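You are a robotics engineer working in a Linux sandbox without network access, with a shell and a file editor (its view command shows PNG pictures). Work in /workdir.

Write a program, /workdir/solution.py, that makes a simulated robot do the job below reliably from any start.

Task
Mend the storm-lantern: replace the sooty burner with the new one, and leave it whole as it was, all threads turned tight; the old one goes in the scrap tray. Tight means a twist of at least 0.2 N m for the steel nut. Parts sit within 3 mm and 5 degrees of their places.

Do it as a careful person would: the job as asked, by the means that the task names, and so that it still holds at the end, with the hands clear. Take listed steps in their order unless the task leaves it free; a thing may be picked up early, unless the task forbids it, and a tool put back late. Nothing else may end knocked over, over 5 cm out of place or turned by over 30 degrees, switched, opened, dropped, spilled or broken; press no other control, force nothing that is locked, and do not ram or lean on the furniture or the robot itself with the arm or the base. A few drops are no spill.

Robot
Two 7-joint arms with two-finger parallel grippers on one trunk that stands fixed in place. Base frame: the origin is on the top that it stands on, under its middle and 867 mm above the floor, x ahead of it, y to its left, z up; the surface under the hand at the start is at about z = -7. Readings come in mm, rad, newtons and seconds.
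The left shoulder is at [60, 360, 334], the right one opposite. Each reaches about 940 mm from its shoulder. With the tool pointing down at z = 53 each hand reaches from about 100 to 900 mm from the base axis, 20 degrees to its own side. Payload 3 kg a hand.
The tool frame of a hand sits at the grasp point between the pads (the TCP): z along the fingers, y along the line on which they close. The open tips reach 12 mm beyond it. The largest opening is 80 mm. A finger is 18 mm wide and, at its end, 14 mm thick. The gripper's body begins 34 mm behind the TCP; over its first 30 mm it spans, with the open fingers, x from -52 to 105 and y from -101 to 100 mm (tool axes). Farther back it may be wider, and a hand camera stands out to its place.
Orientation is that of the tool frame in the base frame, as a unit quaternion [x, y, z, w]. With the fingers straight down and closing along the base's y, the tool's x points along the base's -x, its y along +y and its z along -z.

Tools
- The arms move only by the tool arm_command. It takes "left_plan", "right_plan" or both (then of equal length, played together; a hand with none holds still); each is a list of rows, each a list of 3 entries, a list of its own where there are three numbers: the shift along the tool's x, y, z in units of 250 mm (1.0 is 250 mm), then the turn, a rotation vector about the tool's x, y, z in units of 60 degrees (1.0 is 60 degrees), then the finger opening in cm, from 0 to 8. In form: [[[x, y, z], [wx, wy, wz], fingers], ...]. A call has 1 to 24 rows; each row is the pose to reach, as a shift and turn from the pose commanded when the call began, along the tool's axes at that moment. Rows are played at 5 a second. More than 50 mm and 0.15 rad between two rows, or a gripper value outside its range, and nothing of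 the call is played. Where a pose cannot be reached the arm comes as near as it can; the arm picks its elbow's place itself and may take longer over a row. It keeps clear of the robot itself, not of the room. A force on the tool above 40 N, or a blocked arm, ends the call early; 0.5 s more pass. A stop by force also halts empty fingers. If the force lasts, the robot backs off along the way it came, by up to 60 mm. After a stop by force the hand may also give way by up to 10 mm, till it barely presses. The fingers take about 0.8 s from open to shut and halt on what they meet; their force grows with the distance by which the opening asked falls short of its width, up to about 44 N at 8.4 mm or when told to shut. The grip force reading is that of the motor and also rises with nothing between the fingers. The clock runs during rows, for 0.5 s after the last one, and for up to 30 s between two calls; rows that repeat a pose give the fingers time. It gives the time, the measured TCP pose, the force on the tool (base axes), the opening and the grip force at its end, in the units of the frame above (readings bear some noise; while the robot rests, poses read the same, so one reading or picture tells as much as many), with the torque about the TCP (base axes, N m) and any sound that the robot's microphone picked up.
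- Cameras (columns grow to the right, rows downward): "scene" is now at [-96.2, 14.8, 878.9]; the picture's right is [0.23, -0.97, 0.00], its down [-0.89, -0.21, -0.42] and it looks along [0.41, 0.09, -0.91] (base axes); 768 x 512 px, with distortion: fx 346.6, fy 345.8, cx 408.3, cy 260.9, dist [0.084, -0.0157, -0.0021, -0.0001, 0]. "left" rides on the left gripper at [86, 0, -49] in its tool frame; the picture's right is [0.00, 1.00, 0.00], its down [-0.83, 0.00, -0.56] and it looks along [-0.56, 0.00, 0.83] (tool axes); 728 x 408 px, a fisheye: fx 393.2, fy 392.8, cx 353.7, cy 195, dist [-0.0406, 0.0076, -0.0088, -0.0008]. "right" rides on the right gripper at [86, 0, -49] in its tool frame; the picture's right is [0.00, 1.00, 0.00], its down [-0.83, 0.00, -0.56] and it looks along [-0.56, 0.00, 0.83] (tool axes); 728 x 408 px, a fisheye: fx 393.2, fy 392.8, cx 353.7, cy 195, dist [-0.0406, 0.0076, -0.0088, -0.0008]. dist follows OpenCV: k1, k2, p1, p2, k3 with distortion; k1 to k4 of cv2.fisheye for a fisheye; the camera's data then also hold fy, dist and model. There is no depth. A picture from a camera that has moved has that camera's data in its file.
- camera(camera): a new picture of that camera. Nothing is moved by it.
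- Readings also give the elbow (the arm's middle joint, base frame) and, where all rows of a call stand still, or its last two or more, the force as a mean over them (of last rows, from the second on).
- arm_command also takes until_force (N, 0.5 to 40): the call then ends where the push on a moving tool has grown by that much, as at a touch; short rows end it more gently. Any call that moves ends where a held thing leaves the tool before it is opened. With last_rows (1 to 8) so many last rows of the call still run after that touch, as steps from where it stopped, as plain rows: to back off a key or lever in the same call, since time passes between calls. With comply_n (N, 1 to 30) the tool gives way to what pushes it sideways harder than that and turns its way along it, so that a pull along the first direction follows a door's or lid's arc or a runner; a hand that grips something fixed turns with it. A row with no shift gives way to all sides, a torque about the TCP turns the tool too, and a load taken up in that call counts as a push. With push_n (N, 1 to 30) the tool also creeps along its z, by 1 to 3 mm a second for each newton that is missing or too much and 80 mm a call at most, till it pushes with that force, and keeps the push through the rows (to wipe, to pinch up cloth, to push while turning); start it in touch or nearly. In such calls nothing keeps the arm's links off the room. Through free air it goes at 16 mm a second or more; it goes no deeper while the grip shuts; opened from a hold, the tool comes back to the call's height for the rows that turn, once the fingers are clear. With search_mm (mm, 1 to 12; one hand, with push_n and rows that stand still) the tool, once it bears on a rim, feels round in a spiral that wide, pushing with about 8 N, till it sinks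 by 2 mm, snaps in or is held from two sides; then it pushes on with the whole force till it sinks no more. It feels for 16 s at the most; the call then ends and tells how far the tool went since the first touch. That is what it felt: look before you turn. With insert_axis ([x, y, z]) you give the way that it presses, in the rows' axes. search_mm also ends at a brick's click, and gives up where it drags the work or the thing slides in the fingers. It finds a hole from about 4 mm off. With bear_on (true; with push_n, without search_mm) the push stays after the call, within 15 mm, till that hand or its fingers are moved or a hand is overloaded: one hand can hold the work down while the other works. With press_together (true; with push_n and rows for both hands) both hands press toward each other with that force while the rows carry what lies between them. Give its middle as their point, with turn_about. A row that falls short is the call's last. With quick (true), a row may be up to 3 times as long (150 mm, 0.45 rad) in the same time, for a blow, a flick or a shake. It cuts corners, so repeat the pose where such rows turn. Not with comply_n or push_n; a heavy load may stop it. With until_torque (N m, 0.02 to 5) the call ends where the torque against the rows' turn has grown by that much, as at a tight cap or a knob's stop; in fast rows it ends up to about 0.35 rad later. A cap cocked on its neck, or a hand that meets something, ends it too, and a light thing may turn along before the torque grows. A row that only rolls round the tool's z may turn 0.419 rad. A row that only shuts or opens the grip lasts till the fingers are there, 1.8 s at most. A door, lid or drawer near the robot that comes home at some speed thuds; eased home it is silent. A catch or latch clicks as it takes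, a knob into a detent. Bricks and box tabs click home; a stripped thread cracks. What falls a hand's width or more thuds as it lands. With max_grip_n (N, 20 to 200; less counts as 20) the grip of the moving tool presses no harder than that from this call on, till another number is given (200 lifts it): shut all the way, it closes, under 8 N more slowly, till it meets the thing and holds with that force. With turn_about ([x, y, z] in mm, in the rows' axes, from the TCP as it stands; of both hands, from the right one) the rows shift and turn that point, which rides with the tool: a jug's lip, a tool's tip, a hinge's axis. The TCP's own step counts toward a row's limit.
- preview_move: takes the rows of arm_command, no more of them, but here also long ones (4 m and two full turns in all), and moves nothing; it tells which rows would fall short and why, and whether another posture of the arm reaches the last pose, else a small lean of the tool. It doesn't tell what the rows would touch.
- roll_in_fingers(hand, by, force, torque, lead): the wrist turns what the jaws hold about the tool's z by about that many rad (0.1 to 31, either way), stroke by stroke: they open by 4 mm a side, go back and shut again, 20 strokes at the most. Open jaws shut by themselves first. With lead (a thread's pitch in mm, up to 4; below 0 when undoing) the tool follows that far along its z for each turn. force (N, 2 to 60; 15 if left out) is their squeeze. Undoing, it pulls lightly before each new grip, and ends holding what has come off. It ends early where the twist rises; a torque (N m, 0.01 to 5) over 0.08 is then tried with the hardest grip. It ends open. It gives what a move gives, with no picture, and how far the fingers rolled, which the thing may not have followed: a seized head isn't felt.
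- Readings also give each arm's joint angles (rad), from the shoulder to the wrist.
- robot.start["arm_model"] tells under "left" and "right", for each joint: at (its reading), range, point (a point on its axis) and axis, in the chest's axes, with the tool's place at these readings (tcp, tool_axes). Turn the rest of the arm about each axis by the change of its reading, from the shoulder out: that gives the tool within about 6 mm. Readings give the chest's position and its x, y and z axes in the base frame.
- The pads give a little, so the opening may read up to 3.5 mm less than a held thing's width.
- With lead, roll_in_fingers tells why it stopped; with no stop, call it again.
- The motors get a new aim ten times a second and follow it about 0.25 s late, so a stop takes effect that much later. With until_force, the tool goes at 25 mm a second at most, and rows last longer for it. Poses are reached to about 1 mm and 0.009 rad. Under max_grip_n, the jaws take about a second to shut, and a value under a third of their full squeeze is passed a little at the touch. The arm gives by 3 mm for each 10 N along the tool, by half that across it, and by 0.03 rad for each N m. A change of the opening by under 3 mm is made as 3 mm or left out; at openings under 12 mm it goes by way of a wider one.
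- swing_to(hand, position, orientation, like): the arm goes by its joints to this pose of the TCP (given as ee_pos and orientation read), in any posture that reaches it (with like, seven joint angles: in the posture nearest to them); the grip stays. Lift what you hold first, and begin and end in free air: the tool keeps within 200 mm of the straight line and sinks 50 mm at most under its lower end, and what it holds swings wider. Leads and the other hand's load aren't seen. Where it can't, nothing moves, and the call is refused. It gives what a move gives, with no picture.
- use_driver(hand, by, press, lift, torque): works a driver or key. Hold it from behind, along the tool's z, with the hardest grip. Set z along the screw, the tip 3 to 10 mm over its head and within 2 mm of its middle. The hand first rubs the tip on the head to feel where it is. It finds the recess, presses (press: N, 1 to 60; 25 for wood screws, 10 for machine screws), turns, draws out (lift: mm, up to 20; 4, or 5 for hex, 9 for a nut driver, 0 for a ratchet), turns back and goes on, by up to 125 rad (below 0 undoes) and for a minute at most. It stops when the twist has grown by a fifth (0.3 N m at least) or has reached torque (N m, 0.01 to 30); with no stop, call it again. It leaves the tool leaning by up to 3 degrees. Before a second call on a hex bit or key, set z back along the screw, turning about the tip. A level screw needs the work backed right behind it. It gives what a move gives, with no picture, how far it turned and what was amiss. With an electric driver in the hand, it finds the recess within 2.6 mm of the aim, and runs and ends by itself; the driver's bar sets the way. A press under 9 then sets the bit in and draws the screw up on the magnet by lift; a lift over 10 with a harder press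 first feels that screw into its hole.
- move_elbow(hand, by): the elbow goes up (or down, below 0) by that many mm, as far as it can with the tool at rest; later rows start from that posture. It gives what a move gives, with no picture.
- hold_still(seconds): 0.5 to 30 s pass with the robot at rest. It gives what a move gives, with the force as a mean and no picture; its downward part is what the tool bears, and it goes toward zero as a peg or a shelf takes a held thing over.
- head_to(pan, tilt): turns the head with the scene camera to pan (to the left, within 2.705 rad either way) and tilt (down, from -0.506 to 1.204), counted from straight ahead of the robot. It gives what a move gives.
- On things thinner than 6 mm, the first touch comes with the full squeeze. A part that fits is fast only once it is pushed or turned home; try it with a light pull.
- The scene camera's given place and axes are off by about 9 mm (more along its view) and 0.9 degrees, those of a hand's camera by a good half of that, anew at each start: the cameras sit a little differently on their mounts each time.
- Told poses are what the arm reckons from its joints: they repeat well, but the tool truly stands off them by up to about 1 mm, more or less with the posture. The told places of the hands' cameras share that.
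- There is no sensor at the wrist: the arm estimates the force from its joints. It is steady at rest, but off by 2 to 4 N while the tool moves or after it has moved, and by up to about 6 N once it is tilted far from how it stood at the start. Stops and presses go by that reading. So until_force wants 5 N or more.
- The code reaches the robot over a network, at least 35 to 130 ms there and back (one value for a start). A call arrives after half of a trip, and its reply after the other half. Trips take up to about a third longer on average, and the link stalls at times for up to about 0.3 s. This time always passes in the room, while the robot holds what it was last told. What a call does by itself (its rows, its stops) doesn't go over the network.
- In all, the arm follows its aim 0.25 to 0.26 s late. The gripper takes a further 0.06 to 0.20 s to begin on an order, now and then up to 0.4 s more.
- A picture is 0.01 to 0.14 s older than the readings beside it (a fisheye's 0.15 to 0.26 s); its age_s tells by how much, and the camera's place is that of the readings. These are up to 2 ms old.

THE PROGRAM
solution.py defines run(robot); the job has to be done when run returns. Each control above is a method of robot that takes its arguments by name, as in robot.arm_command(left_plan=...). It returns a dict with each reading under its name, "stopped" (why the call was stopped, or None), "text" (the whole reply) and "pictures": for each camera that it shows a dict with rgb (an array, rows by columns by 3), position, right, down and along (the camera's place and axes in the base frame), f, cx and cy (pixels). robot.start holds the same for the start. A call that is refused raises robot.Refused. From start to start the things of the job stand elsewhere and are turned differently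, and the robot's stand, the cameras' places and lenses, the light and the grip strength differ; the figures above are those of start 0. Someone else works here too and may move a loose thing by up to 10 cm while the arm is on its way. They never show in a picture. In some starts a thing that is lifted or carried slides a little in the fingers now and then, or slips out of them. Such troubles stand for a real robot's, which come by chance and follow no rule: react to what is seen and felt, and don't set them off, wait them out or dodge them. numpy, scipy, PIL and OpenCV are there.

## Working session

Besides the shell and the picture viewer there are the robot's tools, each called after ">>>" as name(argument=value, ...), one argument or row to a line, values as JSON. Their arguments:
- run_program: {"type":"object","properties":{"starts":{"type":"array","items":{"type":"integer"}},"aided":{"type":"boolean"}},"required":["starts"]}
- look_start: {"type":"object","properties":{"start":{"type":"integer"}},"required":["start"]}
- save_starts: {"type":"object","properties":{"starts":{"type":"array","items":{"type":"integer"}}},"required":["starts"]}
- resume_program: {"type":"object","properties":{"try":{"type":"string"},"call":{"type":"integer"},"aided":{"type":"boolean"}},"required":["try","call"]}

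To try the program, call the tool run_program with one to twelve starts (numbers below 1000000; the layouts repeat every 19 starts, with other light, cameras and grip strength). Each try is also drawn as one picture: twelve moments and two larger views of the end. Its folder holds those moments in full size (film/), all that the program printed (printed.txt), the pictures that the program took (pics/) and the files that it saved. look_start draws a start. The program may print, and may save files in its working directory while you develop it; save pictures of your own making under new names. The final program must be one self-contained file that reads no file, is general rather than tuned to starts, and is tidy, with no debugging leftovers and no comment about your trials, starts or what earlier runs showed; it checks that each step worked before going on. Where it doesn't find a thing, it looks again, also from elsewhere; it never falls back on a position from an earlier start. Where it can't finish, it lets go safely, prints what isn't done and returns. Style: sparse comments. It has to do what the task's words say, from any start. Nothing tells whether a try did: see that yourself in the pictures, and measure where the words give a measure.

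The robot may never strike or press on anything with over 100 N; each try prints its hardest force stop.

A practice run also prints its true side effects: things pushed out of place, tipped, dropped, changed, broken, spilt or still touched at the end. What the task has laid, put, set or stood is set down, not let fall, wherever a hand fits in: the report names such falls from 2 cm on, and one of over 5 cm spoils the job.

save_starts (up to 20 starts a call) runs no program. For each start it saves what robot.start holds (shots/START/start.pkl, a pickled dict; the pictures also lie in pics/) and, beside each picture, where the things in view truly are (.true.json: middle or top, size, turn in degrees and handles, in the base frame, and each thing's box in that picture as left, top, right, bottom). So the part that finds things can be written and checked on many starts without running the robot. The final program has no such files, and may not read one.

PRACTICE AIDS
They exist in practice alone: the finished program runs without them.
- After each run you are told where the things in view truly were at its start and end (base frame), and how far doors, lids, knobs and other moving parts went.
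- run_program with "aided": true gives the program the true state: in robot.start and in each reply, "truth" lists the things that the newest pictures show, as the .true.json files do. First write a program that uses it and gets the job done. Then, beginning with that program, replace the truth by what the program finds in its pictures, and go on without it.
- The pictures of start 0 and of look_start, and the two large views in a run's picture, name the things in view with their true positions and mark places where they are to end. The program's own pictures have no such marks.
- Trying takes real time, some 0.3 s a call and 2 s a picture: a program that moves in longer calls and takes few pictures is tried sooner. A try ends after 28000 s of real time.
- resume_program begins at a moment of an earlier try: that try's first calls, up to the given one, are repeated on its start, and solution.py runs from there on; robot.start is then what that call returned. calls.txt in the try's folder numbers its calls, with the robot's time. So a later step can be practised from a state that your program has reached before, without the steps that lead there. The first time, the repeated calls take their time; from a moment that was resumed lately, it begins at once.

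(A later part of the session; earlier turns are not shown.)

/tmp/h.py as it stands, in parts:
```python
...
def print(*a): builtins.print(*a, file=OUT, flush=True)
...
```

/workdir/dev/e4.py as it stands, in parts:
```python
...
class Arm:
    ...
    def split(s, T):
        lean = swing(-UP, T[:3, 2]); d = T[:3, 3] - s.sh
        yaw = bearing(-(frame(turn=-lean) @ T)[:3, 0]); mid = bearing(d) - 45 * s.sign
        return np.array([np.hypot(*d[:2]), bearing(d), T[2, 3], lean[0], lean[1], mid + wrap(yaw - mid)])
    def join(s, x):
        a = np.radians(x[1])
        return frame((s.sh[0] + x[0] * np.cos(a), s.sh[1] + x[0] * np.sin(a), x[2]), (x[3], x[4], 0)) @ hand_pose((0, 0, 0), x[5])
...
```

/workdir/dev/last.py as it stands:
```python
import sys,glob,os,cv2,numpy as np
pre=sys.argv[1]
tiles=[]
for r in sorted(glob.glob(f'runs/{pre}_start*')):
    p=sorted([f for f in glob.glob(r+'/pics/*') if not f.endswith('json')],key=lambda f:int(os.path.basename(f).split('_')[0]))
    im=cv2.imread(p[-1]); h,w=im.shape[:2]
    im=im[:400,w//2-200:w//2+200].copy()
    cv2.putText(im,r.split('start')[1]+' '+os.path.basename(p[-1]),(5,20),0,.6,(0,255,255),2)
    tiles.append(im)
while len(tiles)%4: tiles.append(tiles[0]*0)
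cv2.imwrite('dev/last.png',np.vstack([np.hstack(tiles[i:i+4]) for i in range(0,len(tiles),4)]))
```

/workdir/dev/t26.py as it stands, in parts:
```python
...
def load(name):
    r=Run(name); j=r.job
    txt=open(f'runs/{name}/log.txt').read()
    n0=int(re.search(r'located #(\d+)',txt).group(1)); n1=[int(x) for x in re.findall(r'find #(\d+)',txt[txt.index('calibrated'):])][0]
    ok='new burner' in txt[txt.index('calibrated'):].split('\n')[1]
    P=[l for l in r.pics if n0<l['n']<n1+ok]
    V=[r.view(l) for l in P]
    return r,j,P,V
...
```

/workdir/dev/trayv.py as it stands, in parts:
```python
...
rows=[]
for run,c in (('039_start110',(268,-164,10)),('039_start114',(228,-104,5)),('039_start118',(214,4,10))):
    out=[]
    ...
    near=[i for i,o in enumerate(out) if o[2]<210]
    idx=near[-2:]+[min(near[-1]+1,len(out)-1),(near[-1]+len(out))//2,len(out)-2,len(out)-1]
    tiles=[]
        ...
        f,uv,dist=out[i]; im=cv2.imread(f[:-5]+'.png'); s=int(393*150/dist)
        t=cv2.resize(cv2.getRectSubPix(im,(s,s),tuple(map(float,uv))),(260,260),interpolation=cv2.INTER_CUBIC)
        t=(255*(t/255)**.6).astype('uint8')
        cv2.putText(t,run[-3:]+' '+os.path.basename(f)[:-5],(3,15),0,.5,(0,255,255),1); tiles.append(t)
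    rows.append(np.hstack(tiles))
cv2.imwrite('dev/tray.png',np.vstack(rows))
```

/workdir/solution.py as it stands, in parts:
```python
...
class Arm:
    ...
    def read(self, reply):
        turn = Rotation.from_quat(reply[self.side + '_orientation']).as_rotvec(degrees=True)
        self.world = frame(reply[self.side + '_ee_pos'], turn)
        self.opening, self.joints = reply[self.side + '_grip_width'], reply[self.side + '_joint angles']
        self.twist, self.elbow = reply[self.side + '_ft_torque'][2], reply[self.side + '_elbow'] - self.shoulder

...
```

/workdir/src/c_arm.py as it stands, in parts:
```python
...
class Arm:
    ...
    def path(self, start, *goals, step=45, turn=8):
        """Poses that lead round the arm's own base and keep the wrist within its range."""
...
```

>>> run_program(
  starts=[132,133,134,135,136,137,138,139,143,146,147,148],
)

```text
start 132: the program ran to its end; ended at 1264 s after 750 calls; force stops 0; side effects: none; picture: runs/047_start132/film.png
truly, at the start (base frame, mm): red lantern tank middle [249.0, 109.0, 95.0], turned -90.0 degrees; new burner middle [279.0, 414.0, 26.0], turned -107.0 degrees; glass chimney middle [249.0, 109.0, 107.0], turned -90.0 degrees; red lantern hood middle [249.0, 109.0, 175.0], turned -90.0 degrees; steel nut middle [249.0, 164.0, 175.0], turned -90.0 degrees; steel nut middle [249.0, 54.0, 175.0], turned -90.0 degrees; sooty burner middle [249.0, 109.0, 64.0], turned -90.0 degrees; scrap top [273.0, -91.0, 7.0], turned -93.0 degrees; soda maker head middle [707.0, -104.0, 320.0], turned to 80.0 degrees (shut 0.0, open 80.0); gas button middle [762.0, -107.0, 328.0], slid to -0.0 (shut 0.0, open 5.0); soda bottle middle [548.0, 24.0, 94.0], turned -93.0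 degrees; nut cracker lever middle [672.0, 228.0, 200.0], turned to -75.0 degrees (shut -75.0, open 4.0); soda maker middle [699.0, -103.0, 159.0], turned -93.0 degrees; pressing cup middle [702.0, 497.0, 195.0], slid to 82.0 (shut 0.0, open 82.0); filter top middle [680.0, -323.0, 344.0], turned -93.0 degrees; pecan middle [567.0, 94.0, 4.0], turned -13.0 degrees
truly, at the end (base frame, mm): red lantern tank middle [250.0, 110.0, 95.0], turned -92.0 degrees; new burner middle [251.0, 110.0, 64.0], turned 156.0 degrees; glass chimney middle [251.0, 110.0, 107.0], turned -100.0 degrees; red lantern hood middle [251.0, 109.0, 175.0], turned -92.0 degrees; steel nut middle [251.0, 165.0, 175.0], turned 53.0 degrees; steel nut middle [248.0, 55.0, 175.0], turned 80.0 degrees; sooty burner middle [275.0, -92.0, 30.0], turned 21.0 degrees; scrap top [274.0, -91.0, 7.0], turned -93.0 degrees; coffee caddy middle [390.0, 753.0, 36.0], turned -93.0 degrees; wind-up lamp switch middle [482.0, -493.0, 126.0], turned to -11.0 degrees (shut -11.0, open 11.0); lamp crank middle [474.0, -629.0, 43.0], turned to -0.0 degrees (shut 0.0, open 360.0); coffee bean jar middle [525.0, 837.0, 44.0], turned -93.0 degrees
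truly, parts that move: soda maker head turns from 0 (shut) to 80 (open) degrees: 80 at the start, 80 to 80 on the way, 80 at the end; gas button slides from 0 (shut) to 5 (open) mm: -0 at the start, -0 to -0 on the way, -0 at the end; nut cracker lever turns from -75 (shut) to 4 (open) degrees: -75 at the start, -75 to -75 on the way, -75 at the end; pressing cup slides from 0 (shut) to 82 (open) mm: 82 at the start, 82 to 82 on the way, 82 at the end; wind-up lamp switch turns from -11 (shut) to 11 (open) degrees: -11 at the start, -11 to -11 on the way, -11 at the end; lamp crank turns from 0 (shut) to 360 (open) degrees: -0 at the start, -0 to -0 on the way, -0 at the end; filter tap turns from 0 (shut) to 90 (open) degrees: 0 at the start, 0 to 0 on the way, 0 at the end
A nut took a twist of 0.42 N m
A nut took a twist of 0.41 N m
The lantern is mended

start 133: the program ran to its end; ended at 1346 s after 832 calls; force stops 0; side effects: none; picture: runs/047_start133/film.png
truly, at the start (base frame, mm): red lantern tank middle [242.0, 142.0, 99.0], turned -102.0 degrees; new burner middle [333.0, 411.0, 29.0], turned -168.0 degrees; glass chimney middle [242.0, 142.0, 110.0], turned -102.0 degrees; red lantern hood middle [242.0, 142.0, 179.0], turned -102.0 degrees; steel nut middle [253.0, 196.0, 179.0], turned -102.0 degrees; steel nut middle [230.0, 88.0, 179.0], turned -102.0 degrees; sooty burner middle [242.0, 142.0, 68.0], turned -102.0 degrees; scrap top [226.0, -105.0, 10.0], turned -102.0 degrees; soda maker head middle [711.0, -162.0, 323.0], turned to 80.0 degrees (shut 0.0, open 80.0); gas button middle [765.0, -168.0, 331.0], slid to -0.0 (shut 0.0, open 5.0); nut cracker lever middle [696.0, 171.0, 203.0], turned to -75.0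 degrees (shut -75.0, open 4.0); soda bottle middle [560.0, -25.0, 97.0], turned -96.0 degrees; soda maker middle [703.0, -161.0, 162.0], turned -96.0 degrees; filter top middle [672.0, -379.0, 347.0], turned -96.0 degrees; pressing cup middle [742.0, 438.0, 199.0], slid to 82.0 (shut 0.0, open 82.0); orange half middle [496.0, 526.0, 28.0], turned -96.0 degrees
truly, at the end (base frame, mm): red lantern tank middle [242.0, 146.0, 99.0], turned -105.0 degrees; new burner middle [242.0, 145.0, 68.0], turned 115.0 degrees; glass chimney middle [242.0, 146.0, 110.0], turned -107.0 degrees; red lantern hood middle [242.0, 147.0, 179.0], turned -106.0 degrees; steel nut middle [256.0, 199.0, 179.0], turned 13.0 degrees; steel nut middle [227.0, 93.0, 179.0], turned -65.0 degrees; sooty burner middle [214.0, -70.0, 29.0], turned 30.0 degrees; scrap top [228.0, -104.0, 10.0], turned -102.0 degrees; wind-up lamp switch middle [463.0, -537.0, 130.0], turned to -11.0 degrees (shut -11.0, open 11.0); lamp crank middle [448.0, -673.0, 46.0], turned to -0.0 degrees (shut 0.0, open 360.0); coffee caddy middle [445.0, 712.0, 40.0], turned -96.0 degrees
truly, parts that move: soda maker head turns from 0 (shut) to 80 (open) degrees: 80 at the start, 80 to 80 on the way, 80 at the end; gas button slides from 0 (shut) to 5 (open) mm: -0 at the start, -0 to -0 on the way, -0 at the end; nut cracker lever turns from -75 (shut) to 4 (open) degrees: -75 at the start, -75 to -75 on the way, -75 at the end; pressing cup slides from 0 (shut) to 82 (open) mm: 82 at the start, 82 to 82 on the way, 82 at the end; filter tap turns from 0 (shut) to 90 (open) degrees: 0 at the start, 0 to 0 on the way, 0 at the end; wind-up lamp switch turns from -11 (shut) to 11 (open) degrees: -11 at the start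, -11 to -11 on the way, -11 at the end; lamp crank turns from 0 (shut) to 360 (open) degrees: -0 at the start, -0 to -0 on the way, -0 at the end
Trying again: the new burner is not where it was
A nut took a twist of 0.33 N m
A nut took a twist of 0.59 N m
The lantern is mended

start 134: the simulator could not run this start; take another

start 135: the program ran to its end; ended at 1149 s after 718 calls; force stops 0; side effects: none; picture: runs/047_start135/film.png
truly, at the start (base frame, mm): red lantern tank middle [234.0, -165.0, 96.0], turned -130.0 degrees; new burner middle [218.0, 16.0, 26.0], turned 145.0 degrees; glass chimney middle [234.0, -165.0, 107.0], turned -130.0 degrees; red lantern hood middle [234.0, -165.0, 176.0], turned -130.0 degrees; steel nut middle [270.0, -123.0, 176.0], turned -130.0 degrees; steel nut middle [199.0, -208.0, 176.0], turned -130.0 degrees; sooty burner middle [234.0, -165.0, 65.0], turned -130.0 degrees; scrap top [276.0, -361.0, 7.0], turned -88.0 degrees; nut cracker lever middle [675.0, 0.0, 200.0], turned to -75.0 degrees (shut -75.0, open 4.0); scrap tray middle [276.0, -361.0, 14.0], turned -88.0 degrees; mug middle [473.0, -474.0, 40.0], turned -66.0 degrees; filter tap middle [613.0, -557.0, 181.0], turned to 0.0 degrees (shut 0.0, open 90.0); wiping cloth middle [333.0, -520.0, -3.0], its own corners [[249.0, -443.0, 0.0], [256.0, -600.0, -3.0], [413.0, -596.0, -1.0], [406.0, -439.0, -3.0]], 100% lying open; soda bottle middle [577.0, -218.0, 94.0], turned -86.0 degrees; pressing cup middle [671.0, 270.0, 195.0], slid to 82.0 (shut 0.0, open 82.0); pecan middle [583.0, -93.0, 4.0], turned -6.0 degrees
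truly, at the end (base frame, mm): red lantern tank middle [233.0, -164.0, 96.0], turned -133.0 degrees; new burner middle [233.0, -165.0, 65.0], turned 145.0 degrees; glass chimney middle [233.0, -164.0, 107.0], turned -148.0 degrees; red lantern hood middle [233.0, -164.0, 176.0], turned -133.0 degrees; steel nut middle [271.0, -124.0, 176.0], turned -16.0 degrees; steel nut middle [196.0, -204.0, 176.0], turned -29.0 degrees; sooty burner middle [276.0, -363.0, 30.0], turned -95.0 degrees; scrap top [277.0, -362.0, 7.0], turned -88.0 degrees; wind-up lamp switch middle [578.0, -740.0, 127.0], turned to -11.0 degrees (shut -11.0, open 11.0); water jug middle [432.0, -660.0, 69.0], turned 64.0 degrees; filter tap middle [613.0, -557.0, 181.0], turned to 0.0 degrees (shut 0.0, open 90.0); wind-up lamp middle [579.0, -770.0, 59.0], turned -86.0 degrees
truly, parts that move: nut cracker lever turns from -75 (shut) to 4 (open) degrees: -75 at the start, -75 to -75 on the way, -75 at the end; filter tap turns from 0 (shut) to 90 (open) degrees: 0 at the start, 0 to 0 on the way, 0 at the end; pressing cup slides from 0 (shut) to 82 (open) mm: 82 at the start, 82 to 82 on the way, 82 at the end; soda maker head turns from 0 (shut) to 80 (open) degrees: 80 at the start, 80 to 80 on the way, 80 at the end; wind-up lamp switch turns from -11 (shut) to 11 (open) degrees: -11 at the start, -11 to -11 on the way, -11 at the end
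A nut took a twist of 0.46 N m
A nut took a twist of 0.37 N m
The lantern is mended

start 136: the program ran to its end; ended at 1332 s after 839 calls; force stops 0; side effects: none; picture: runs/047_start136/film.png
truly, at the start (base frame, mm): red lantern tank middle [273.0, 106.0, 98.0], turned -105.0 degrees; new burner middle [243.0, 342.0, 28.0], turned -178.0 degrees; glass chimney middle [273.0, 106.0, 109.0], turned -105.0 degrees; red lantern hood middle [273.0, 106.0, 178.0], turned -105.0 degrees; steel nut middle [287.0, 159.0, 178.0], turned -105.0 degrees; steel nut middle [259.0, 53.0, 178.0], turned -105.0 degrees; sooty burner middle [273.0, 106.0, 67.0], turned -105.0 degrees; scrap top [289.0, -154.0, 9.0], turned -94.0 degrees; soda maker head middle [710.0, -203.0, 322.0], turned to 80.0 degrees (shut 0.0, open 80.0); gas button middle [765.0, -205.0, 331.0], slid to -0.0 (shut 0.0, open 5.0); nut cracker lever middle [674.0, 129.0, 203.0], turned to -75.0 degrees (shut -75.0, open 4.0); pressing cup middle [703.0, 398.0, 198.0], slid to 82.0 (shut 0.0, open 82.0); soda bottle middle [551.0, -75.0, 96.0], turned -93.0 degrees; soda maker middle [702.0, -202.0, 161.0], turned -93.0 degrees; orange half middle [516.0, 429.0, 27.0], turned -93.0 degrees; orange half middle [452.0, 470.0, 27.0], turned -93.0 degrees
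truly, at the end (base frame, mm): red lantern tank middle [274.0, 108.0, 98.0], turned -106.0 degrees; new burner middle [274.0, 107.0, 67.0], turned 46.0 degrees; glass chimney middle [274.0, 108.0, 109.0], turned -114.0 degrees; red lantern hood middle [274.0, 107.0, 178.0], turned -106.0 degrees; steel nut middle [289.0, 161.0, 178.0], turned -42.0 degrees; steel nut middle [259.0, 55.0, 178.0], turned -65.0 degrees; sooty burner middle [290.0, -154.0, 32.0], turned -130.0 degrees; scrap top [290.0, -153.0, 9.0], turned -94.0 degrees; wind-up lamp switch middle [487.0, -593.0, 129.0], turned to -11.0 degrees (shut -11.0, open 11.0); lamp crank middle [481.0, -729.0, 45.0], turned to -0.0 degrees (shut 0.0, open 360.0); coffee caddy middle [389.0, 653.0, 39.0], turned -93.0 degrees; wind-up lamp middle [485.0, -623.0, 61.0], turned -93.0 degrees; coffee bean jar middle [523.0, 737.0, 46.0], turned -93.0 degrees
truly, parts that move: soda maker head turns from 0 (shut) to 80 (open) degrees: 80 at the start, 80 to 80 on the way, 80 at the end; gas button slides from 0 (shut) to 5 (open) mm: -0 at the start, -0 to -0 on the way, -0 at the end; nut cracker lever turns from -75 (shut) to 4 (open) degrees: -75 at the start, -75 to -75 on the way, -75 at the end; pressing cup slides from 0 (shut) to 82 (open) mm: 82 at the start, 82 to 82 on the way, 82 at the end; wind-up lamp switch turns from -11 (shut) to 11 (open) degrees: -11 at the start, -11 to -11 on the way, -11 at the end; filter tap turns from 0 (shut) to 90 (open) degrees: 0 at the start, 0 to 0 on the way, 0 at the end; lamp crank turns from 0 (shut) to 360 (open) degrees: -0 at the start, -0 to -0 on the way, -0 at the end
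A nut took a twist of 0.32 N m
A nut took a twist of 0.26 N m
The lantern is mended

start 137: the program ran to its end; ended at 1386 s after 821 calls; force stops 0; side effects: none; picture: runs/047_start137/film.png
truly, at the start (base frame, mm): red lantern tank middle [224.0, 190.0, 94.0], turned -79.0 degrees; new burner middle [189.0, 366.0, 24.0], turned -163.0 degrees; glass chimney middle [224.0, 190.0, 105.0], turned -79.0 degrees; red lantern hood middle [224.0, 190.0, 174.0], turned -79.0 degrees; steel nut middle [213.0, 244.0, 174.0], turned -79.0 degrees; steel nut middle [235.0, 136.0, 174.0], turned -79.0 degrees; sooty burner middle [224.0, 190.0, 63.0], turned -79.0 degrees; scrap top [214.0, 3.0, 5.0], turned -108.0 degrees; pressing cup middle [666.0, 456.0, 194.0], slid to 82.0 (shut 0.0, open 82.0); nut cracker lever middle [659.0, 186.0, 199.0], turned to -75.0 degrees (shut -75.0, open 4.0); soda maker head middle [722.0, -142.0, 318.0], turned to 80.0 degrees (shut 0.0, open 80.0); orange half middle [477.0, 472.0, 23.0], turned -88.0 degrees; orange half middle [410.0, 507.0, 23.0], turned -88.0 degrees; soda bottle middle [553.0, -28.0, 92.0], turned -88.0 degrees; orange half middle [474.0, 547.0, 23.0], turned -88.0 degrees; gas button middle [777.0, -140.0, 327.0], slid to -0.0 (shut 0.0, open 5.0)
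truly, at the end (base frame, mm): red lantern tank middle [228.0, 185.0, 94.0], turned -77.0 degrees; new burner middle [228.0, 184.0, 63.0], turned 54.0 degrees; glass chimney middle [227.0, 186.0, 105.0], turned -89.0 degrees; red lantern hood middle [228.0, 185.0, 174.0], turned -78.0 degrees; steel nut middle [216.0, 238.0, 174.0], turned 11.0 degrees; steel nut middle [240.0, 131.0, 174.0], turned 73.0 degrees; sooty burner middle [214.0, 3.0, 28.0], turned -84.0 degrees; scrap top [214.0, 3.0, 5.0], turned -108.0 degrees; wind-up lamp switch middle [531.0, -549.0, 125.0], turned to -11.0 degrees (shut -11.0, open 11.0); coffee bean jar middle [459.0, 779.0, 42.0], turned -88.0 degrees; coffee caddy middle [333.0, 685.0, 35.0], turned -88.0 degrees; lamp crank middle [535.0, -686.0, 41.0], turned to -0.0 degrees (shut 0.0, open 360.0)
truly, parts that move: pressing cup slides from 0 (shut) to 82 (open) mm: 82 at the start, 82 to 82 on the way, 82 at the end; nut cracker lever turns from -75 (shut) to 4 (open) degrees: -75 at the start, -75 to -75 on the way, -75 at the end; soda maker head turns from 0 (shut) to 80 (open) degrees: 80 at the start, 80 to 80 on the way, 80 at the end; gas button slides from 0 (shut) to 5 (open) mm: -0 at the start, -0 to -0 on the way, -0 at the end; wind-up lamp switch turns from -11 (shut) to 11 (open) degrees: -11 at the start, -11 to -11 on the way, -11 at the end; filter tap turns from 0 (shut) to 90 (open) degrees: 0 at the start, 0 to 0 on the way, 0 at the end; lamp crank turns from 0 (shut) to 360 (open) degrees: -0 at the start, -0 to -0 on the way, -0 at the end
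Trying again: the nut is not where it was
A nut took a twist of 0.38 N m
A nut took a twist of 0.45 N m
The lantern is mended

start 138: the program ran to its end; ended at 1285 s after 771 calls; force stops 0; side effects: none; picture: runs/047_start138/film.png
truly, at the start (base frame, mm): red lantern tank middle [258.0, 32.0, 99.0], turned -114.0 degrees; new burner middle [182.0, 175.0, 29.0], turned 65.0 degrees; glass chimney middle [258.0, 32.0, 110.0], turned -114.0 degrees; red lantern hood middle [258.0, 32.0, 179.0], turned -114.0 degrees; steel nut middle [280.0, 82.0, 179.0], turned -114.0 degrees; steel nut middle [236.0, -19.0, 179.0], turned -114.0 degrees; sooty burner middle [258.0, 32.0, 68.0], turned -114.0 degrees; scrap top [296.0, -145.0, 10.0], turned -91.0 degrees; soda maker head middle [700.0, -177.0, 323.0], turned to 80.0 degrees (shut 0.0, open 80.0); filter top middle [681.0, -397.0, 347.0], turned -91.0 degrees; nut cracker lever middle [654.0, 154.0, 204.0], turned to -75.0 degrees (shut -75.0, open 4.0); pressing cup middle [675.0, 423.0, 199.0], slid to 82.0 (shut 0.0, open 82.0); filter tap middle [541.0, -395.0, 185.0], turned to 0.0 degrees (shut 0.0, open 90.0); filter crock middle [658.0, -397.0, 217.0], turned -91.0 degrees; soda maker middle [692.0, -177.0, 162.0], turned -91.0 degrees; tumbler middle [613.0, 294.0, 40.0], turned -91.0 degrees
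truly, at the end (base frame, mm): red lantern tank middle [258.0, 32.0, 99.0], turned -115.0 degrees; new burner middle [258.0, 32.0, 68.0], turned 82.0 degrees; glass chimney middle [258.0, 31.0, 110.0], turned -101.0 degrees; red lantern hood middle [259.0, 32.0, 179.0], turned -115.0 degrees; steel nut middle [281.0, 82.0, 179.0], turned 167.0 degrees; steel nut middle [235.0, -18.0, 179.0], turned -145.0 degrees; sooty burner middle [296.0, -145.0, 33.0], turned -117.0 degrees; scrap top [296.0, -145.0, 10.0], turned -91.0 degrees; wind-up lamp switch middle [488.0, -574.0, 130.0], turned to -11.0 degrees (shut -11.0, open 11.0); lamp crank middle [486.0, -710.0, 47.0], turned to -0.0 degrees (shut 0.0, open 360.0); coffee bean jar middle [486.0, 757.0, 47.0], turned -91.0 degrees; coffee caddy middle [354.0, 669.0, 40.0], turned -91.0 degrees; wind-up lamp middle [487.0, -604.0, 62.0], turned -91.0 degrees
truly, parts that move: soda maker head turns from 0 (shut) to 80 (open) degrees: 80 at the start, 80 to 80 on the way, 80 at the end; nut cracker lever turns from -75 (shut) to 4 (open) degrees: -75 at the start, -75 to -75 on the way, -75 at the end; pressing cup slides from 0 (shut) to 82 (open) mm: 82 at the start, 82 to 82 on the way, 82 at the end; filter tap turns from 0 (shut) to 90 (open) degrees: 0 at the start, 0 to 0 on the way, 0 at the end; wind-up lamp switch turns from -11 (shut) to 11 (open) degrees: -11 at the start, -11 to -11 on the way, -11 at the end; lamp crank turns from 0 (shut) to 360 (open) degrees: -0 at the start, -0 to -0 on the way, -0 at the end
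A nut took a twist of 0.41 N m
A nut took a twist of 0.31 N m
The lantern is mended

start 139: the program ran to its end; ended at 1372 s after 842 calls; force stops 0; side effects: none; picture: runs/047_start139/film.png
truly, at the start (base frame, mm): red lantern tank middle [292.0, -80.0, 94.0], turned -91.0 degrees; new burner middle [214.0, 108.0, 25.0], turned 67.0 degrees; glass chimney middle [292.0, -80.0, 106.0], turned -91.0 degrees; red lantern hood middle [292.0, -80.0, 174.0], turned -91.0 degrees; steel nut middle [293.0, -25.0, 174.0], turned -91.0 degrees; steel nut middle [291.0, -135.0, 174.0], turned -91.0 degrees; sooty burner middle [292.0, -80.0, 63.0], turned -91.0 degrees; scrap top [363.0, -280.0, 6.0], turned -80.0 degrees; filter tap middle [652.0, -476.0, 180.0], turned to 0.0 degrees (shut 0.0, open 90.0); nut cracker lever middle [655.0, 83.0, 199.0], turned to -75.0 degrees (shut -75.0, open 4.0); mug middle [504.0, -409.0, 39.0], turned -60.0 degrees; soda maker head middle [765.0, -232.0, 319.0], turned to 80.0 degrees (shut 0.0, open 80.0); scrap tray middle [363.0, -280.0, 13.0], turned -80.0 degrees; filter top middle [790.0, -451.0, 343.0], turned -80.0 degrees; wiping cloth middle [369.0, -470.0, -5.0], its own corners [[278.0, -402.0, -1.0], [301.0, -557.0, -5.0], [457.0, -536.0, -2.0], [433.0, -381.0, -5.0]], 100% lying open; water jug middle [483.0, -598.0, 68.0], turned 70.0 degrees
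truly, at the end (base frame, mm): red lantern tank middle [293.0, -80.0, 94.0], turned -95.0 degrees; new burner middle [293.0, -80.0, 63.0], turned -116.0 degrees; glass chimney middle [293.0, -81.0, 106.0], turned -92.0 degrees; red lantern hood middle [293.0, -81.0, 174.0], turned -95.0 degrees; steel nut middle [297.0, -26.0, 174.0], turned -41.0 degrees; steel nut middle [288.0, -135.0, 174.0], turned -76.0 degrees; sooty burner middle [363.0, -282.0, 29.0], turned -44.0 degrees; scrap top [363.0, -281.0, 6.0], turned -80.0 degrees; wind-up lamp switch middle [636.0, -662.0, 125.0], turned to -11.0 degrees (shut -11.0, open 11.0); water jug middle [483.0, -598.0, 68.0], turned 70.0 degrees; coffee bean jar middle [371.0, 641.0, 43.0], turned -80.0 degrees
truly, parts that move: filter tap turns from 0 (shut) to 90 (open) degrees: 0 at the start, 0 to 0 on the way, 0 at the end; nut cracker lever turns from -75 (shut) to 4 (open) degrees: -75 at the start, -75 to -75 on the way, -75 at the end; soda maker head turns from 0 (shut) to 80 (open) degrees: 80 at the start, 80 to 80 on the way, 80 at the end; wind-up lamp switch turns from -11 (shut) to 11 (open) degrees: -11 at the start, -11 to -11 on the way, -11 at the end; pressing cup slides from 0 (shut) to 82 (open) mm: 82 at the start, 82 to 82 on the way, 82 at the end
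Trying again: something lies under the new burner
Trying again: the new burner left the fingers
Trying again: something lies under the nut
A nut took a twist of 0.57 N m
A nut took a twist of 0.46 N m
The lantern is mended

start 143: the program ran to its end; ended at 1277 s after 780 calls; force stops 0; side effects: none; picture: runs/047_start143/film.png
truly, at the start (base frame, mm): red lantern tank middle [238.0, -118.0, 101.0], turned -83.0 degrees; new burner middle [189.0, 36.0, 32.0], turned 93.0 degrees; glass chimney middle [238.0, -118.0, 113.0], turned -83.0 degrees; red lantern hood middle [238.0, -118.0, 181.0], turned -83.0 degrees; steel nut middle [232.0, -63.0, 181.0], turned -83.0 degrees; steel nut middle [244.0, -173.0, 181.0], turned -83.0 degrees; sooty burner middle [238.0, -118.0, 70.0], turned -83.0 degrees; scrap top [282.0, -346.0, 13.0], turned -87.0 degrees; nut cracker lever middle [639.0, -45.0, 206.0], turned to -75.0 degrees (shut -75.0, open 4.0); mug middle [442.0, -520.0, 46.0], turned -65.0 degrees; scrap tray middle [282.0, -346.0, 20.0], turned -87.0 degrees; filter tap middle [584.0, -602.0, 187.0], turned to 0.0 degrees (shut 0.0, open 90.0); pressing cup middle [632.0, 226.0, 201.0], slid to 82.0 (shut 0.0, open 82.0); soda bottle middle [544.0, -264.0, 100.0], turned -85.0 degrees; wiping cloth middle [303.0, -568.0, 2.0], its own corners [[218.0, -492.0, 6.0], [226.0, -649.0, 2.0], [383.0, -643.0, 5.0], [375.0, -486.0, 2.0]], 100% lying open; nut cracker middle [586.0, -49.0, 37.0], turned -85.0 degrees
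truly, at the end (base frame, mm): red lantern tank middle [240.0, -121.0, 101.0], turned -86.0 degrees; new burner middle [240.0, -122.0, 70.0], turned -41.0 degrees; glass chimney middle [240.0, -122.0, 113.0], turned -90.0 degrees; red lantern hood middle [240.0, -121.0, 181.0], turned -86.0 degrees; steel nut middle [236.0, -67.0, 181.0], turned -34.0 degrees; steel nut middle [244.0, -176.0, 181.0], turned 37.0 degrees; sooty burner middle [282.0, -348.0, 36.0], turned -81.0 degrees; scrap top [282.0, -347.0, 13.0], turned -87.0 degrees; wind-up lamp switch middle [550.0, -785.0, 132.0], turned to -11.0 degrees (shut -11.0, open 11.0); filter tap middle [584.0, -602.0, 187.0], turned to 0.0 degrees (shut 0.0, open 90.0); water jug middle [404.0, -707.0, 75.0], turned 65.0 degrees; filter top middle [723.0, -590.0, 350.0], turned -85.0 degrees; wind-up lamp middle [552.0, -815.0, 65.0], turned -85.0 degrees
truly, parts that move: nut cracker lever turns from -75 (shut) to 4 (open) degrees: -75 at the start, -75 to -75 on the way, -75 at the end; filter tap turns from 0 (shut) to 90 (open) degrees: 0 at the start, 0 to 0 on the way, 0 at the end; pressing cup slides from 0 (shut) to 82 (open) mm: 82 at the start, 82 to 82 on the way, 82 at the end; soda maker head turns from 0 (shut) to 80 (open) degrees: 80 at the start, 80 to 80 on the way, 80 at the end; wind-up lamp switch turns from -11 (shut) to 11 (open) degrees: -11 at the start, -11 to -11 on the way, -11 at the end; gas button slides from 0 (shut) to 5 (open) mm: -0 at the start, -0 to -0 on the way, -0 at the end
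Trying again: the hood left the fingers
A nut took a twist of 0.50 N m
A nut took a twist of 0.45 N m
The lantern is mended

start 146: the program ran to its end; ended at 1372 s after 817 calls; force stops 0; side effects: none; picture: runs/047_start146/film.png
truly, at the start (base frame, mm): red lantern tank middle [226.0, -2.0, 94.0], turned -88.0 degrees; new burner middle [170.0, 165.0, 24.0], turned 41.0 degrees; glass chimney middle [226.0, -2.0, 105.0], turned -88.0 degrees; red lantern hood middle [226.0, -2.0, 174.0], turned -88.0 degrees; steel nut middle [224.0, 53.0, 174.0], turned -88.0 degrees; steel nut middle [228.0, -57.0, 174.0], turned -88.0 degrees; sooty burner middle [226.0, -2.0, 63.0], turned -88.0 degrees; scrap top [270.0, -246.0, 5.0], turned -88.0 degrees; nut cracker lever middle [648.0, 65.0, 199.0], turned to -75.0 degrees (shut -75.0, open 4.0); filter top middle [692.0, -485.0, 342.0], turned -89.0 degrees; soda maker head middle [704.0, -265.0, 318.0], turned to 80.0 degrees (shut 0.0, open 80.0); filter tap middle [552.0, -487.0, 179.0], turned to 0.0 degrees (shut 0.0, open 90.0); gas button middle [759.0, -264.0, 327.0], slid to -0.0 (shut 0.0, open 5.0); filter crock middle [670.0, -485.0, 212.0], turned -89.0 degrees; pressing cup middle [661.0, 335.0, 194.0], slid to 82.0 (shut 0.0, open 82.0); filter stand middle [700.0, -485.0, 65.0], turned -89.0 degrees
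truly, at the end (base frame, mm): red lantern tank middle [228.0, -3.0, 94.0], turned -85.0 degrees; new burner middle [228.0, -4.0, 63.0], turned -114.0 degrees; glass chimney middle [228.0, -4.0, 105.0], turned -76.0 degrees; red lantern hood middle [228.0, -3.0, 174.0], turned -85.0 degrees; steel nut middle [223.0, 52.0, 174.0], turned 167.0 degrees; steel nut middle [233.0, -58.0, 174.0], turned -123.0 degrees; sooty burner middle [270.0, -247.0, 28.0], turned -82.0 degrees; scrap top [270.0, -246.0, 5.0], turned -88.0 degrees; wind-up lamp switch middle [506.0, -668.0, 125.0], turned to -11.0 degrees (shut -11.0, open 11.0); wind-up lamp middle [505.0, -698.0, 57.0], turned -89.0 degrees; filter tap middle [552.0, -487.0, 179.0], turned to 0.0 degrees (shut 0.0, open 90.0); lamp crank middle [507.0, -804.0, 41.0], turned to -0.0 degrees (shut 0.0, open 360.0); water jug middle [366.0, -579.0, 67.0], turned 61.0 degrees; coffee bean jar middle [461.0, 662.0, 42.0], turned -89.0 degrees; filter top middle [692.0, -485.0, 342.0], turned -89.0 degrees
truly, parts that move: nut cracker lever turns from -75 (shut) to 4 (open) degrees: -75 at the start, -75 to -75 on the way, -75 at the end; soda maker head turns from 0 (shut) to 80 (open) degrees: 80 at the start, 80 to 80 on the way, 80 at the end; filter tap turns from 0 (shut) to 90 (open) degrees: 0 at the start, 0 to 0 on the way, 0 at the end; gas button slides from 0 (shut) to 5 (open) mm: -0 at the start, -0 to -0 on the way, -0 at the end; pressing cup slides from 0 (shut) to 82 (open) mm: 82 at the start, 82 to 82 on the way, 82 at the end; wind-up lamp switch turns from -11 (shut) to 11 (open) degrees: -11 at the start, -11 to -11 on the way, -11 at the end; lamp crank turns from 0 (shut) to 360 (open) degrees: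 -0 at the start, -0 to -0 on the way, -0 at the end
Trying again: the nut is not where it was
A nut took a twist of 0.68 N m
A nut took a twist of 0.51 N m
The lantern is mended

start 147: the program ran to its end; ended at 1256 s after 763 calls; force stops 0; side effects: none; picture: runs/047_start147/film.png
truly, at the start (base frame, mm): red lantern tank middle [243.0, -84.0, 94.0], turned -82.0 degrees; new burner middle [266.0, 148.0, 24.0], turned -173.0 degrees; glass chimney middle [243.0, -84.0, 105.0], turned -82.0 degrees; red lantern hood middle [243.0, -84.0, 174.0], turned -82.0 degrees; steel nut middle [235.0, -30.0, 174.0], turned -82.0 degrees; steel nut middle [250.0, -139.0, 174.0], turned -82.0 degrees; sooty burner middle [243.0, -84.0, 63.0], turned -82.0 degrees; scrap top [256.0, -256.0, 5.0], turned -91.0 degrees; nut cracker lever middle [651.0, -53.0, 199.0], turned to -75.0 degrees (shut -75.0, open 4.0); pressing cup middle [643.0, 217.0, 194.0], slid to 82.0 (shut 0.0, open 82.0); filter tap middle [596.0, -610.0, 180.0], turned to 0.0 degrees (shut 0.0, open 90.0); tumbler middle [595.0, 83.0, 35.0], turned -85.0 degrees; soda maker head middle [731.0, -377.0, 318.0], turned to 80.0 degrees (shut 0.0, open 80.0); mug middle [454.0, -529.0, 38.0], turned -65.0 degrees; nut cracker middle [597.0, -58.0, 30.0], turned -85.0 degrees; soda bottle middle [556.0, -272.0, 92.0], turned -85.0 degrees
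truly, at the end (base frame, mm): red lantern tank middle [242.0, -85.0, 94.0], turned -82.0 degrees; new burner middle [242.0, -85.0, 63.0], turned -146.0 degrees; glass chimney middle [242.0, -84.0, 105.0], turned -4.0 degrees; red lantern hood middle [243.0, -84.0, 174.0], turned -82.0 degrees; steel nut middle [235.0, -31.0, 174.0], turned -25.0 degrees; steel nut middle [250.0, -139.0, 174.0], turned 37.0 degrees; sooty burner middle [257.0, -256.0, 28.0], turned -116.0 degrees; scrap top [257.0, -256.0, 5.0], turned -91.0 degrees; wind-up lamp switch middle [562.0, -794.0, 125.0], turned to -11.0 degrees (shut -11.0, open 11.0); filter tap middle [596.0, -610.0, 180.0], turned to 0.0 degrees (shut 0.0, open 90.0); water jug middle [416.0, -716.0, 67.0], turned 65.0 degrees; filter top middle [735.0, -598.0, 342.0], turned -85.0 degrees; wind-up lamp middle [564.0, -824.0, 57.0], turned -85.0 degrees
truly, parts that move: nut cracker lever turns from -75 (shut) to 4 (open) degrees: -75 at the start, -75 to -75 on the way, -75 at the end; pressing cup slides from 0 (shut) to 82 (open) mm: 82 at the start, 82 to 82 on the way, 82 at the end; filter tap turns from 0 (shut) to 90 (open) degrees: 0 at the start, 0 to 0 on the way, 0 at the end; soda maker head turns from 0 (shut) to 80 (open) degrees: 80 at the start, 80 to 80 on the way, 80 at the end; gas button slides from 0 (shut) to 5 (open) mm: -0 at the start, -0 to -0 on the way, -0 at the end; wind-up lamp switch turns from -11 (shut) to 11 (open) degrees: -11 at the start, -11 to -11 on the way, -11 at the end
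A nut took a twist of 0.36 N m
A nut took a twist of 0.47 N m
The lantern is mended

start 148: the program ran to its end; ended at 1374 s after 827 calls; force stops 0; side effects: none; picture: runs/047_start148/film.png
truly, at the start (base frame, mm): red lantern tank middle [230.0, 151.0, 97.0], turned -105.0 degrees; new burner middle [366.0, 363.0, 12.0], turned 18.0 degrees; glass chimney middle [230.0, 151.0, 109.0], turned -105.0 degrees; red lantern hood middle [230.0, 151.0, 177.0], turned -105.0 degrees; steel nut middle [244.0, 205.0, 177.0], turned -105.0 degrees; steel nut middle [216.0, 98.0, 177.0], turned -105.0 degrees; sooty burner middle [230.0, 151.0, 66.0], turned -105.0 degrees; scrap top [270.0, -164.0, 9.0], turned -89.0 degrees; soda maker head middle [716.0, -193.0, 322.0], turned to 80.0 degrees (shut 0.0, open 80.0); nut cracker lever middle [680.0, 139.0, 202.0], turned to -75.0 degrees (shut -75.0, open 4.0); soda maker middle [708.0, -192.0, 161.0], turned -93.0 degrees; soda bottle middle [557.0, -65.0, 96.0], turned -93.0 degrees; pressing cup middle [709.0, 408.0, 197.0], slid to 82.0 (shut 0.0, open 82.0); orange half middle [459.0, 480.0, 27.0], turned -93.0 degrees; filter top middle [691.0, -412.0, 346.0], turned -93.0 degrees; orange half middle [522.0, 439.0, 27.0], turned -93.0 degrees
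truly, at the end (base frame, mm): red lantern tank middle [230.0, 155.0, 97.0], turned -110.0 degrees; new burner middle [230.0, 155.0, 66.0], turned 61.0 degrees; glass chimney middle [230.0, 156.0, 109.0], turned -118.0 degrees; red lantern hood middle [230.0, 155.0, 177.0], turned -110.0 degrees; steel nut middle [249.0, 207.0, 177.0], turned 151.0 degrees; steel nut middle [212.0, 103.0, 177.0], turned -139.0 degrees; sooty burner middle [264.0, -163.0, 29.0], turned -112.0 degrees; scrap top [267.0, -165.0, 9.0], turned -89.0 degrees; wind-up lamp switch middle [494.0, -583.0, 128.0], turned to -11.0 degrees (shut -11.0, open 11.0); lamp crank middle [487.0, -719.0, 45.0], turned to -0.0 degrees (shut 0.0, open 360.0); coffee caddy middle [395.0, 663.0, 38.0], turned -93.0 degrees; coffee bean jar middle [529.0, 747.0, 46.0], turned -93.0 degrees; wind-up lamp middle [492.0, -613.0, 61.0], turned -93.0 degrees
truly, parts that move: soda maker head turns from 0 (shut) to 80 (open) degrees: 80 at the start, 80 to 80 on the way, 80 at the end; nut cracker lever turns from -75 (shut) to 4 (open) degrees: -75 at the start, -75 to -75 on the way, -75 at the end; pressing cup slides from 0 (shut) to 82 (open) mm: 82 at the start, 82 to 82 on the way, 82 at the end; wind-up lamp switch turns from -11 (shut) to 11 (open) degrees: -11 at the start, -11 to -11 on the way, -11 at the end; filter tap turns from 0 (shut) to 90 (open) degrees: 0 at the start, 0 to 0 on the way, 0 at the end; lamp crank turns from 0 (shut) to 360 (open) degrees: -0 at the start, -0 to -0 on the way, -0 at the end
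A nut took a twist of 0.54 N m
A nut took a twist of 0.48 N m
The lantern is mended
```

```bash
cd /workdir && python dev/last.py 047 && python - <<'E'
import cv2
im=cv2.imread('dev/last.png'); cv2.imwrite('dev/last.png',cv2.resize(im,None,fx=.75,fy=.75,interpolation=cv2.INTER_AREA))
s=open('dev/trayv.py').read()
s=s.replace("(('039_start110',(268,-164,10)),('039_start114',(228,-104,5)),('039_start118',(214,4,10)))","(('047_start133',(228,-104,10)),)")
s=s.replace("idx=near[-2:]+[min(near[-1]+1,len(out)-1),(near[-1]+len(out))//2,len(out)-2,len(out)-1]","k=min(range(len(out)),key=lambda i:out[i][2]); idx=np.linspace(k,len(out)-1,12).astype(int)")
s=s.replace("(260,260)","(200,200)").replace("rows.append(np.hstack(tiles))","rows+=[np.hstack(tiles[:6]),np.hstack(tiles[6:])]")
exec(s)
E
md5sum solution.py dev/solution_047.py runs/047_start148/solution.py; ls runs/047_start133/film; ls -d runs/047_*134* 2>/dev/null
```

```text
ec52aa7e5bf1a4b28a67bdd4fe6b7cb0  solution.py
ec52aa7e5bf1a4b28a67bdd4fe6b7cb0  dev/solution_047.py
ec52aa7e5bf1a4b28a67bdd4fe6b7cb0  runs/047_start148/solution.py
00_0s.png
01_45s.png
02_87s.png
03_143s.png
04_218s.png
05_307s.png
06_473s.png
07_647s.png
08_844s.png
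09_987s.png
10_1156s.png
11_1346s.png
runs/047_start134
```

View /workdir/dev/last.png

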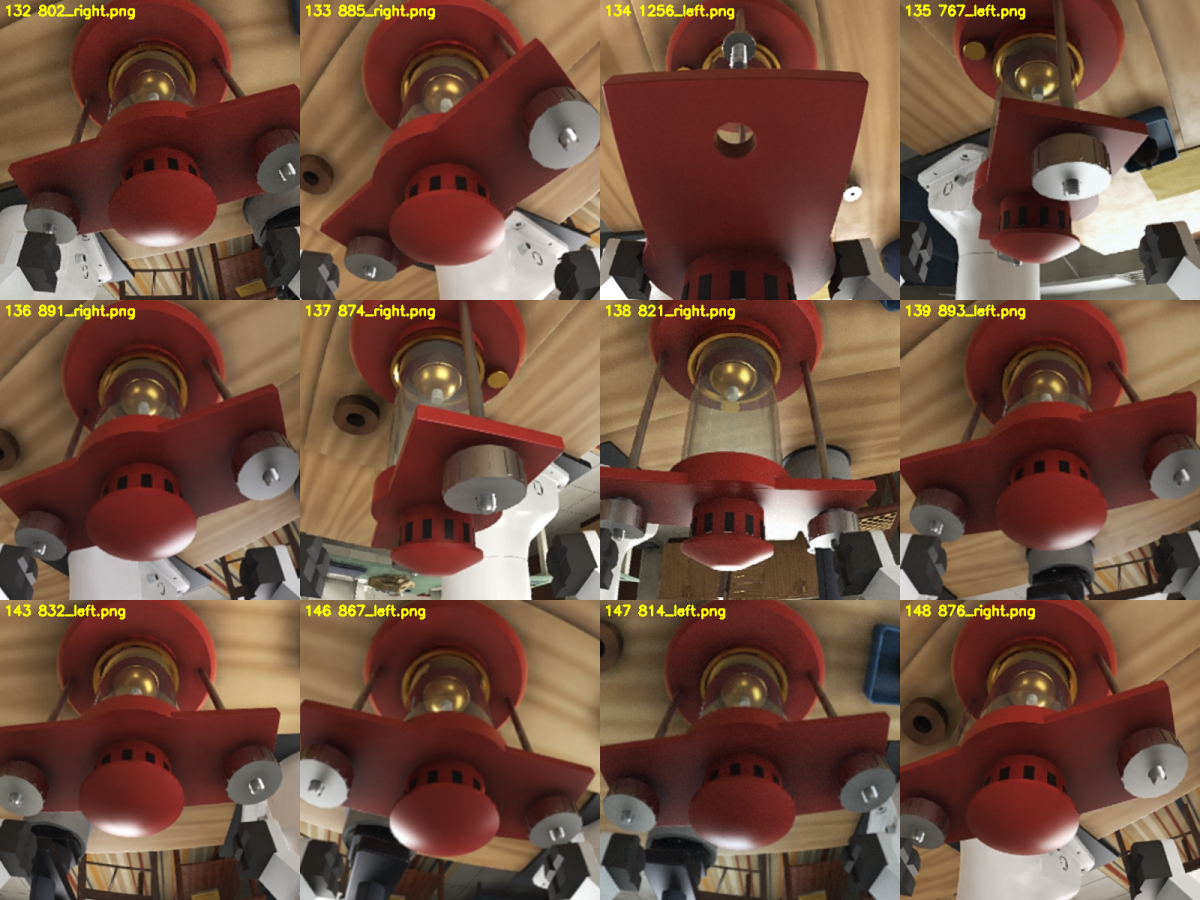

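View /workdir/dev/tray.png

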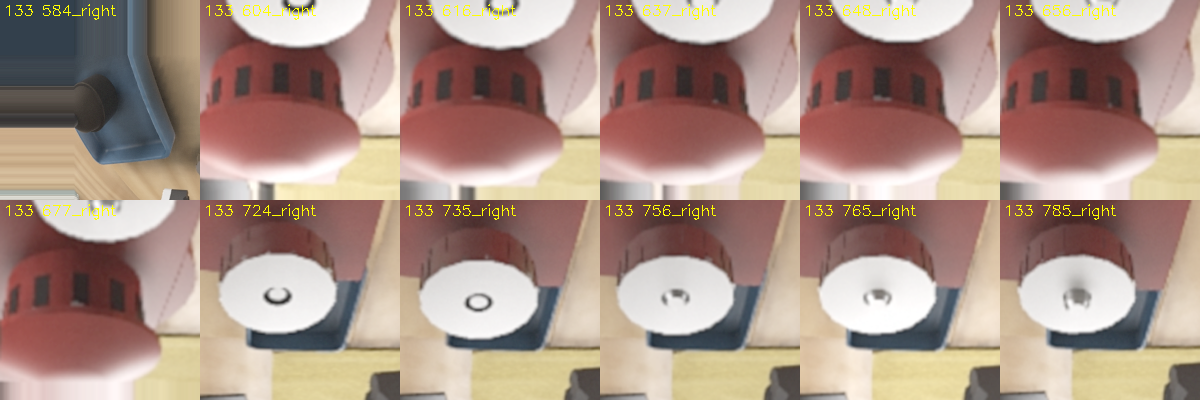

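```bash
cd /workdir; ls -la runs/047_start134 | head; cat runs/047_start134/printed.txt 2>/dev/null | uniq -c | cut -c1-150; python - <<'E'
import json,glob,os,numpy as np
C=np.array([[0,1,0],[-.83,0,-.56],[-.56,0,.83]]).T
out=[];prev=None
for f in sorted(glob.glob('runs/047_start134/pics/*.json'), key=lambda f:int(os.path.basename(f).split('_')[0])):
    if 'true' in f or 'scene' in f: continue
    d=json.load(open(f));b=os.path.basename(f)[:-5]
    R=np.array([d[x] for x in('right','down','along')]).T@np.linalg.inv(C); p=np.array(d['position'])-R@[86,0,-49]
    if int(b.split('_')[0])>330 and (prev is None or np.linalg.norm(p-prev)>45): out.append('%s%s:%d,%d,%d'%(b.split('_')[0],b.split('_')[1][0],*p)); prev=p
print(' '.join(out))
E
```

```text
total 192
drwxr-xr-x   4 agent agent  4096 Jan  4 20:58 .
drwxr-xr-x 219 agent agent 12288 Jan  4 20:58 ..
drwxr-xr-x   2 agent agent 69632 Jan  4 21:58 .link
drwxr-xr-x   2 agent agent 16384 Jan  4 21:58 pics
-rw-r--r--   1 agent agent   297 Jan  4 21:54 printed.txt
-rw-r--r--   1 agent agent 84906 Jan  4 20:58 solution.py
      1 A nut took a twist of 0.48 N m
      1 A nut took a twist of 0.40 N m
      1 The new burner is out of its socket: opening the lantern again
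      2 Trying again: no hand can get at the new burner
      2 Trying again: a pose was out of reach
333l:279,-319,85 344l:249,-29,224 353l:248,-29,162 359l:379,-39,160 369l:249,-28,225 371l:248,-28,105 387l:239,-207,106 403r:302,186,67 414r:249,-28,229 416r:248,-29,87 428r:380,-39,127 440r:249,-29,300 442r:247,-28,166 474l:283,-319,49 483l:248,-28,237 500l:359,-240,41 510l:259,25,245 611l:360,-300,41 621l:237,-80,244 733l:236,-81,178 766l:263,24,216 799l:251,-29,213 808l:272,10,205 828l:236,-82,215 842l:265,23,216 930l:359,-240,75 946l:239,-81,216 1024l:380,139,76 1034l:252,-27,224 1049l:279,-319,84 1059l:250,-26,224 1066l:252,-27,161 1071l:379,-39,160 1082l:250,-27,213 1098l:299,180,86 1111r:301,193,166 1116r:301,209,35 1130r:241,179,87 1154r:199,80,86 1160r:175,93,40 1181r:239,180,86 1191r:253,181,162 1193r:240,181,64 1205r:251,-27,231 1207r:250,-28,89 1219r:379,-39,127 1227r:251,-27,301 1229r:250,-27,168 1242l:282,-317,47 1256l:251,-26,237
```

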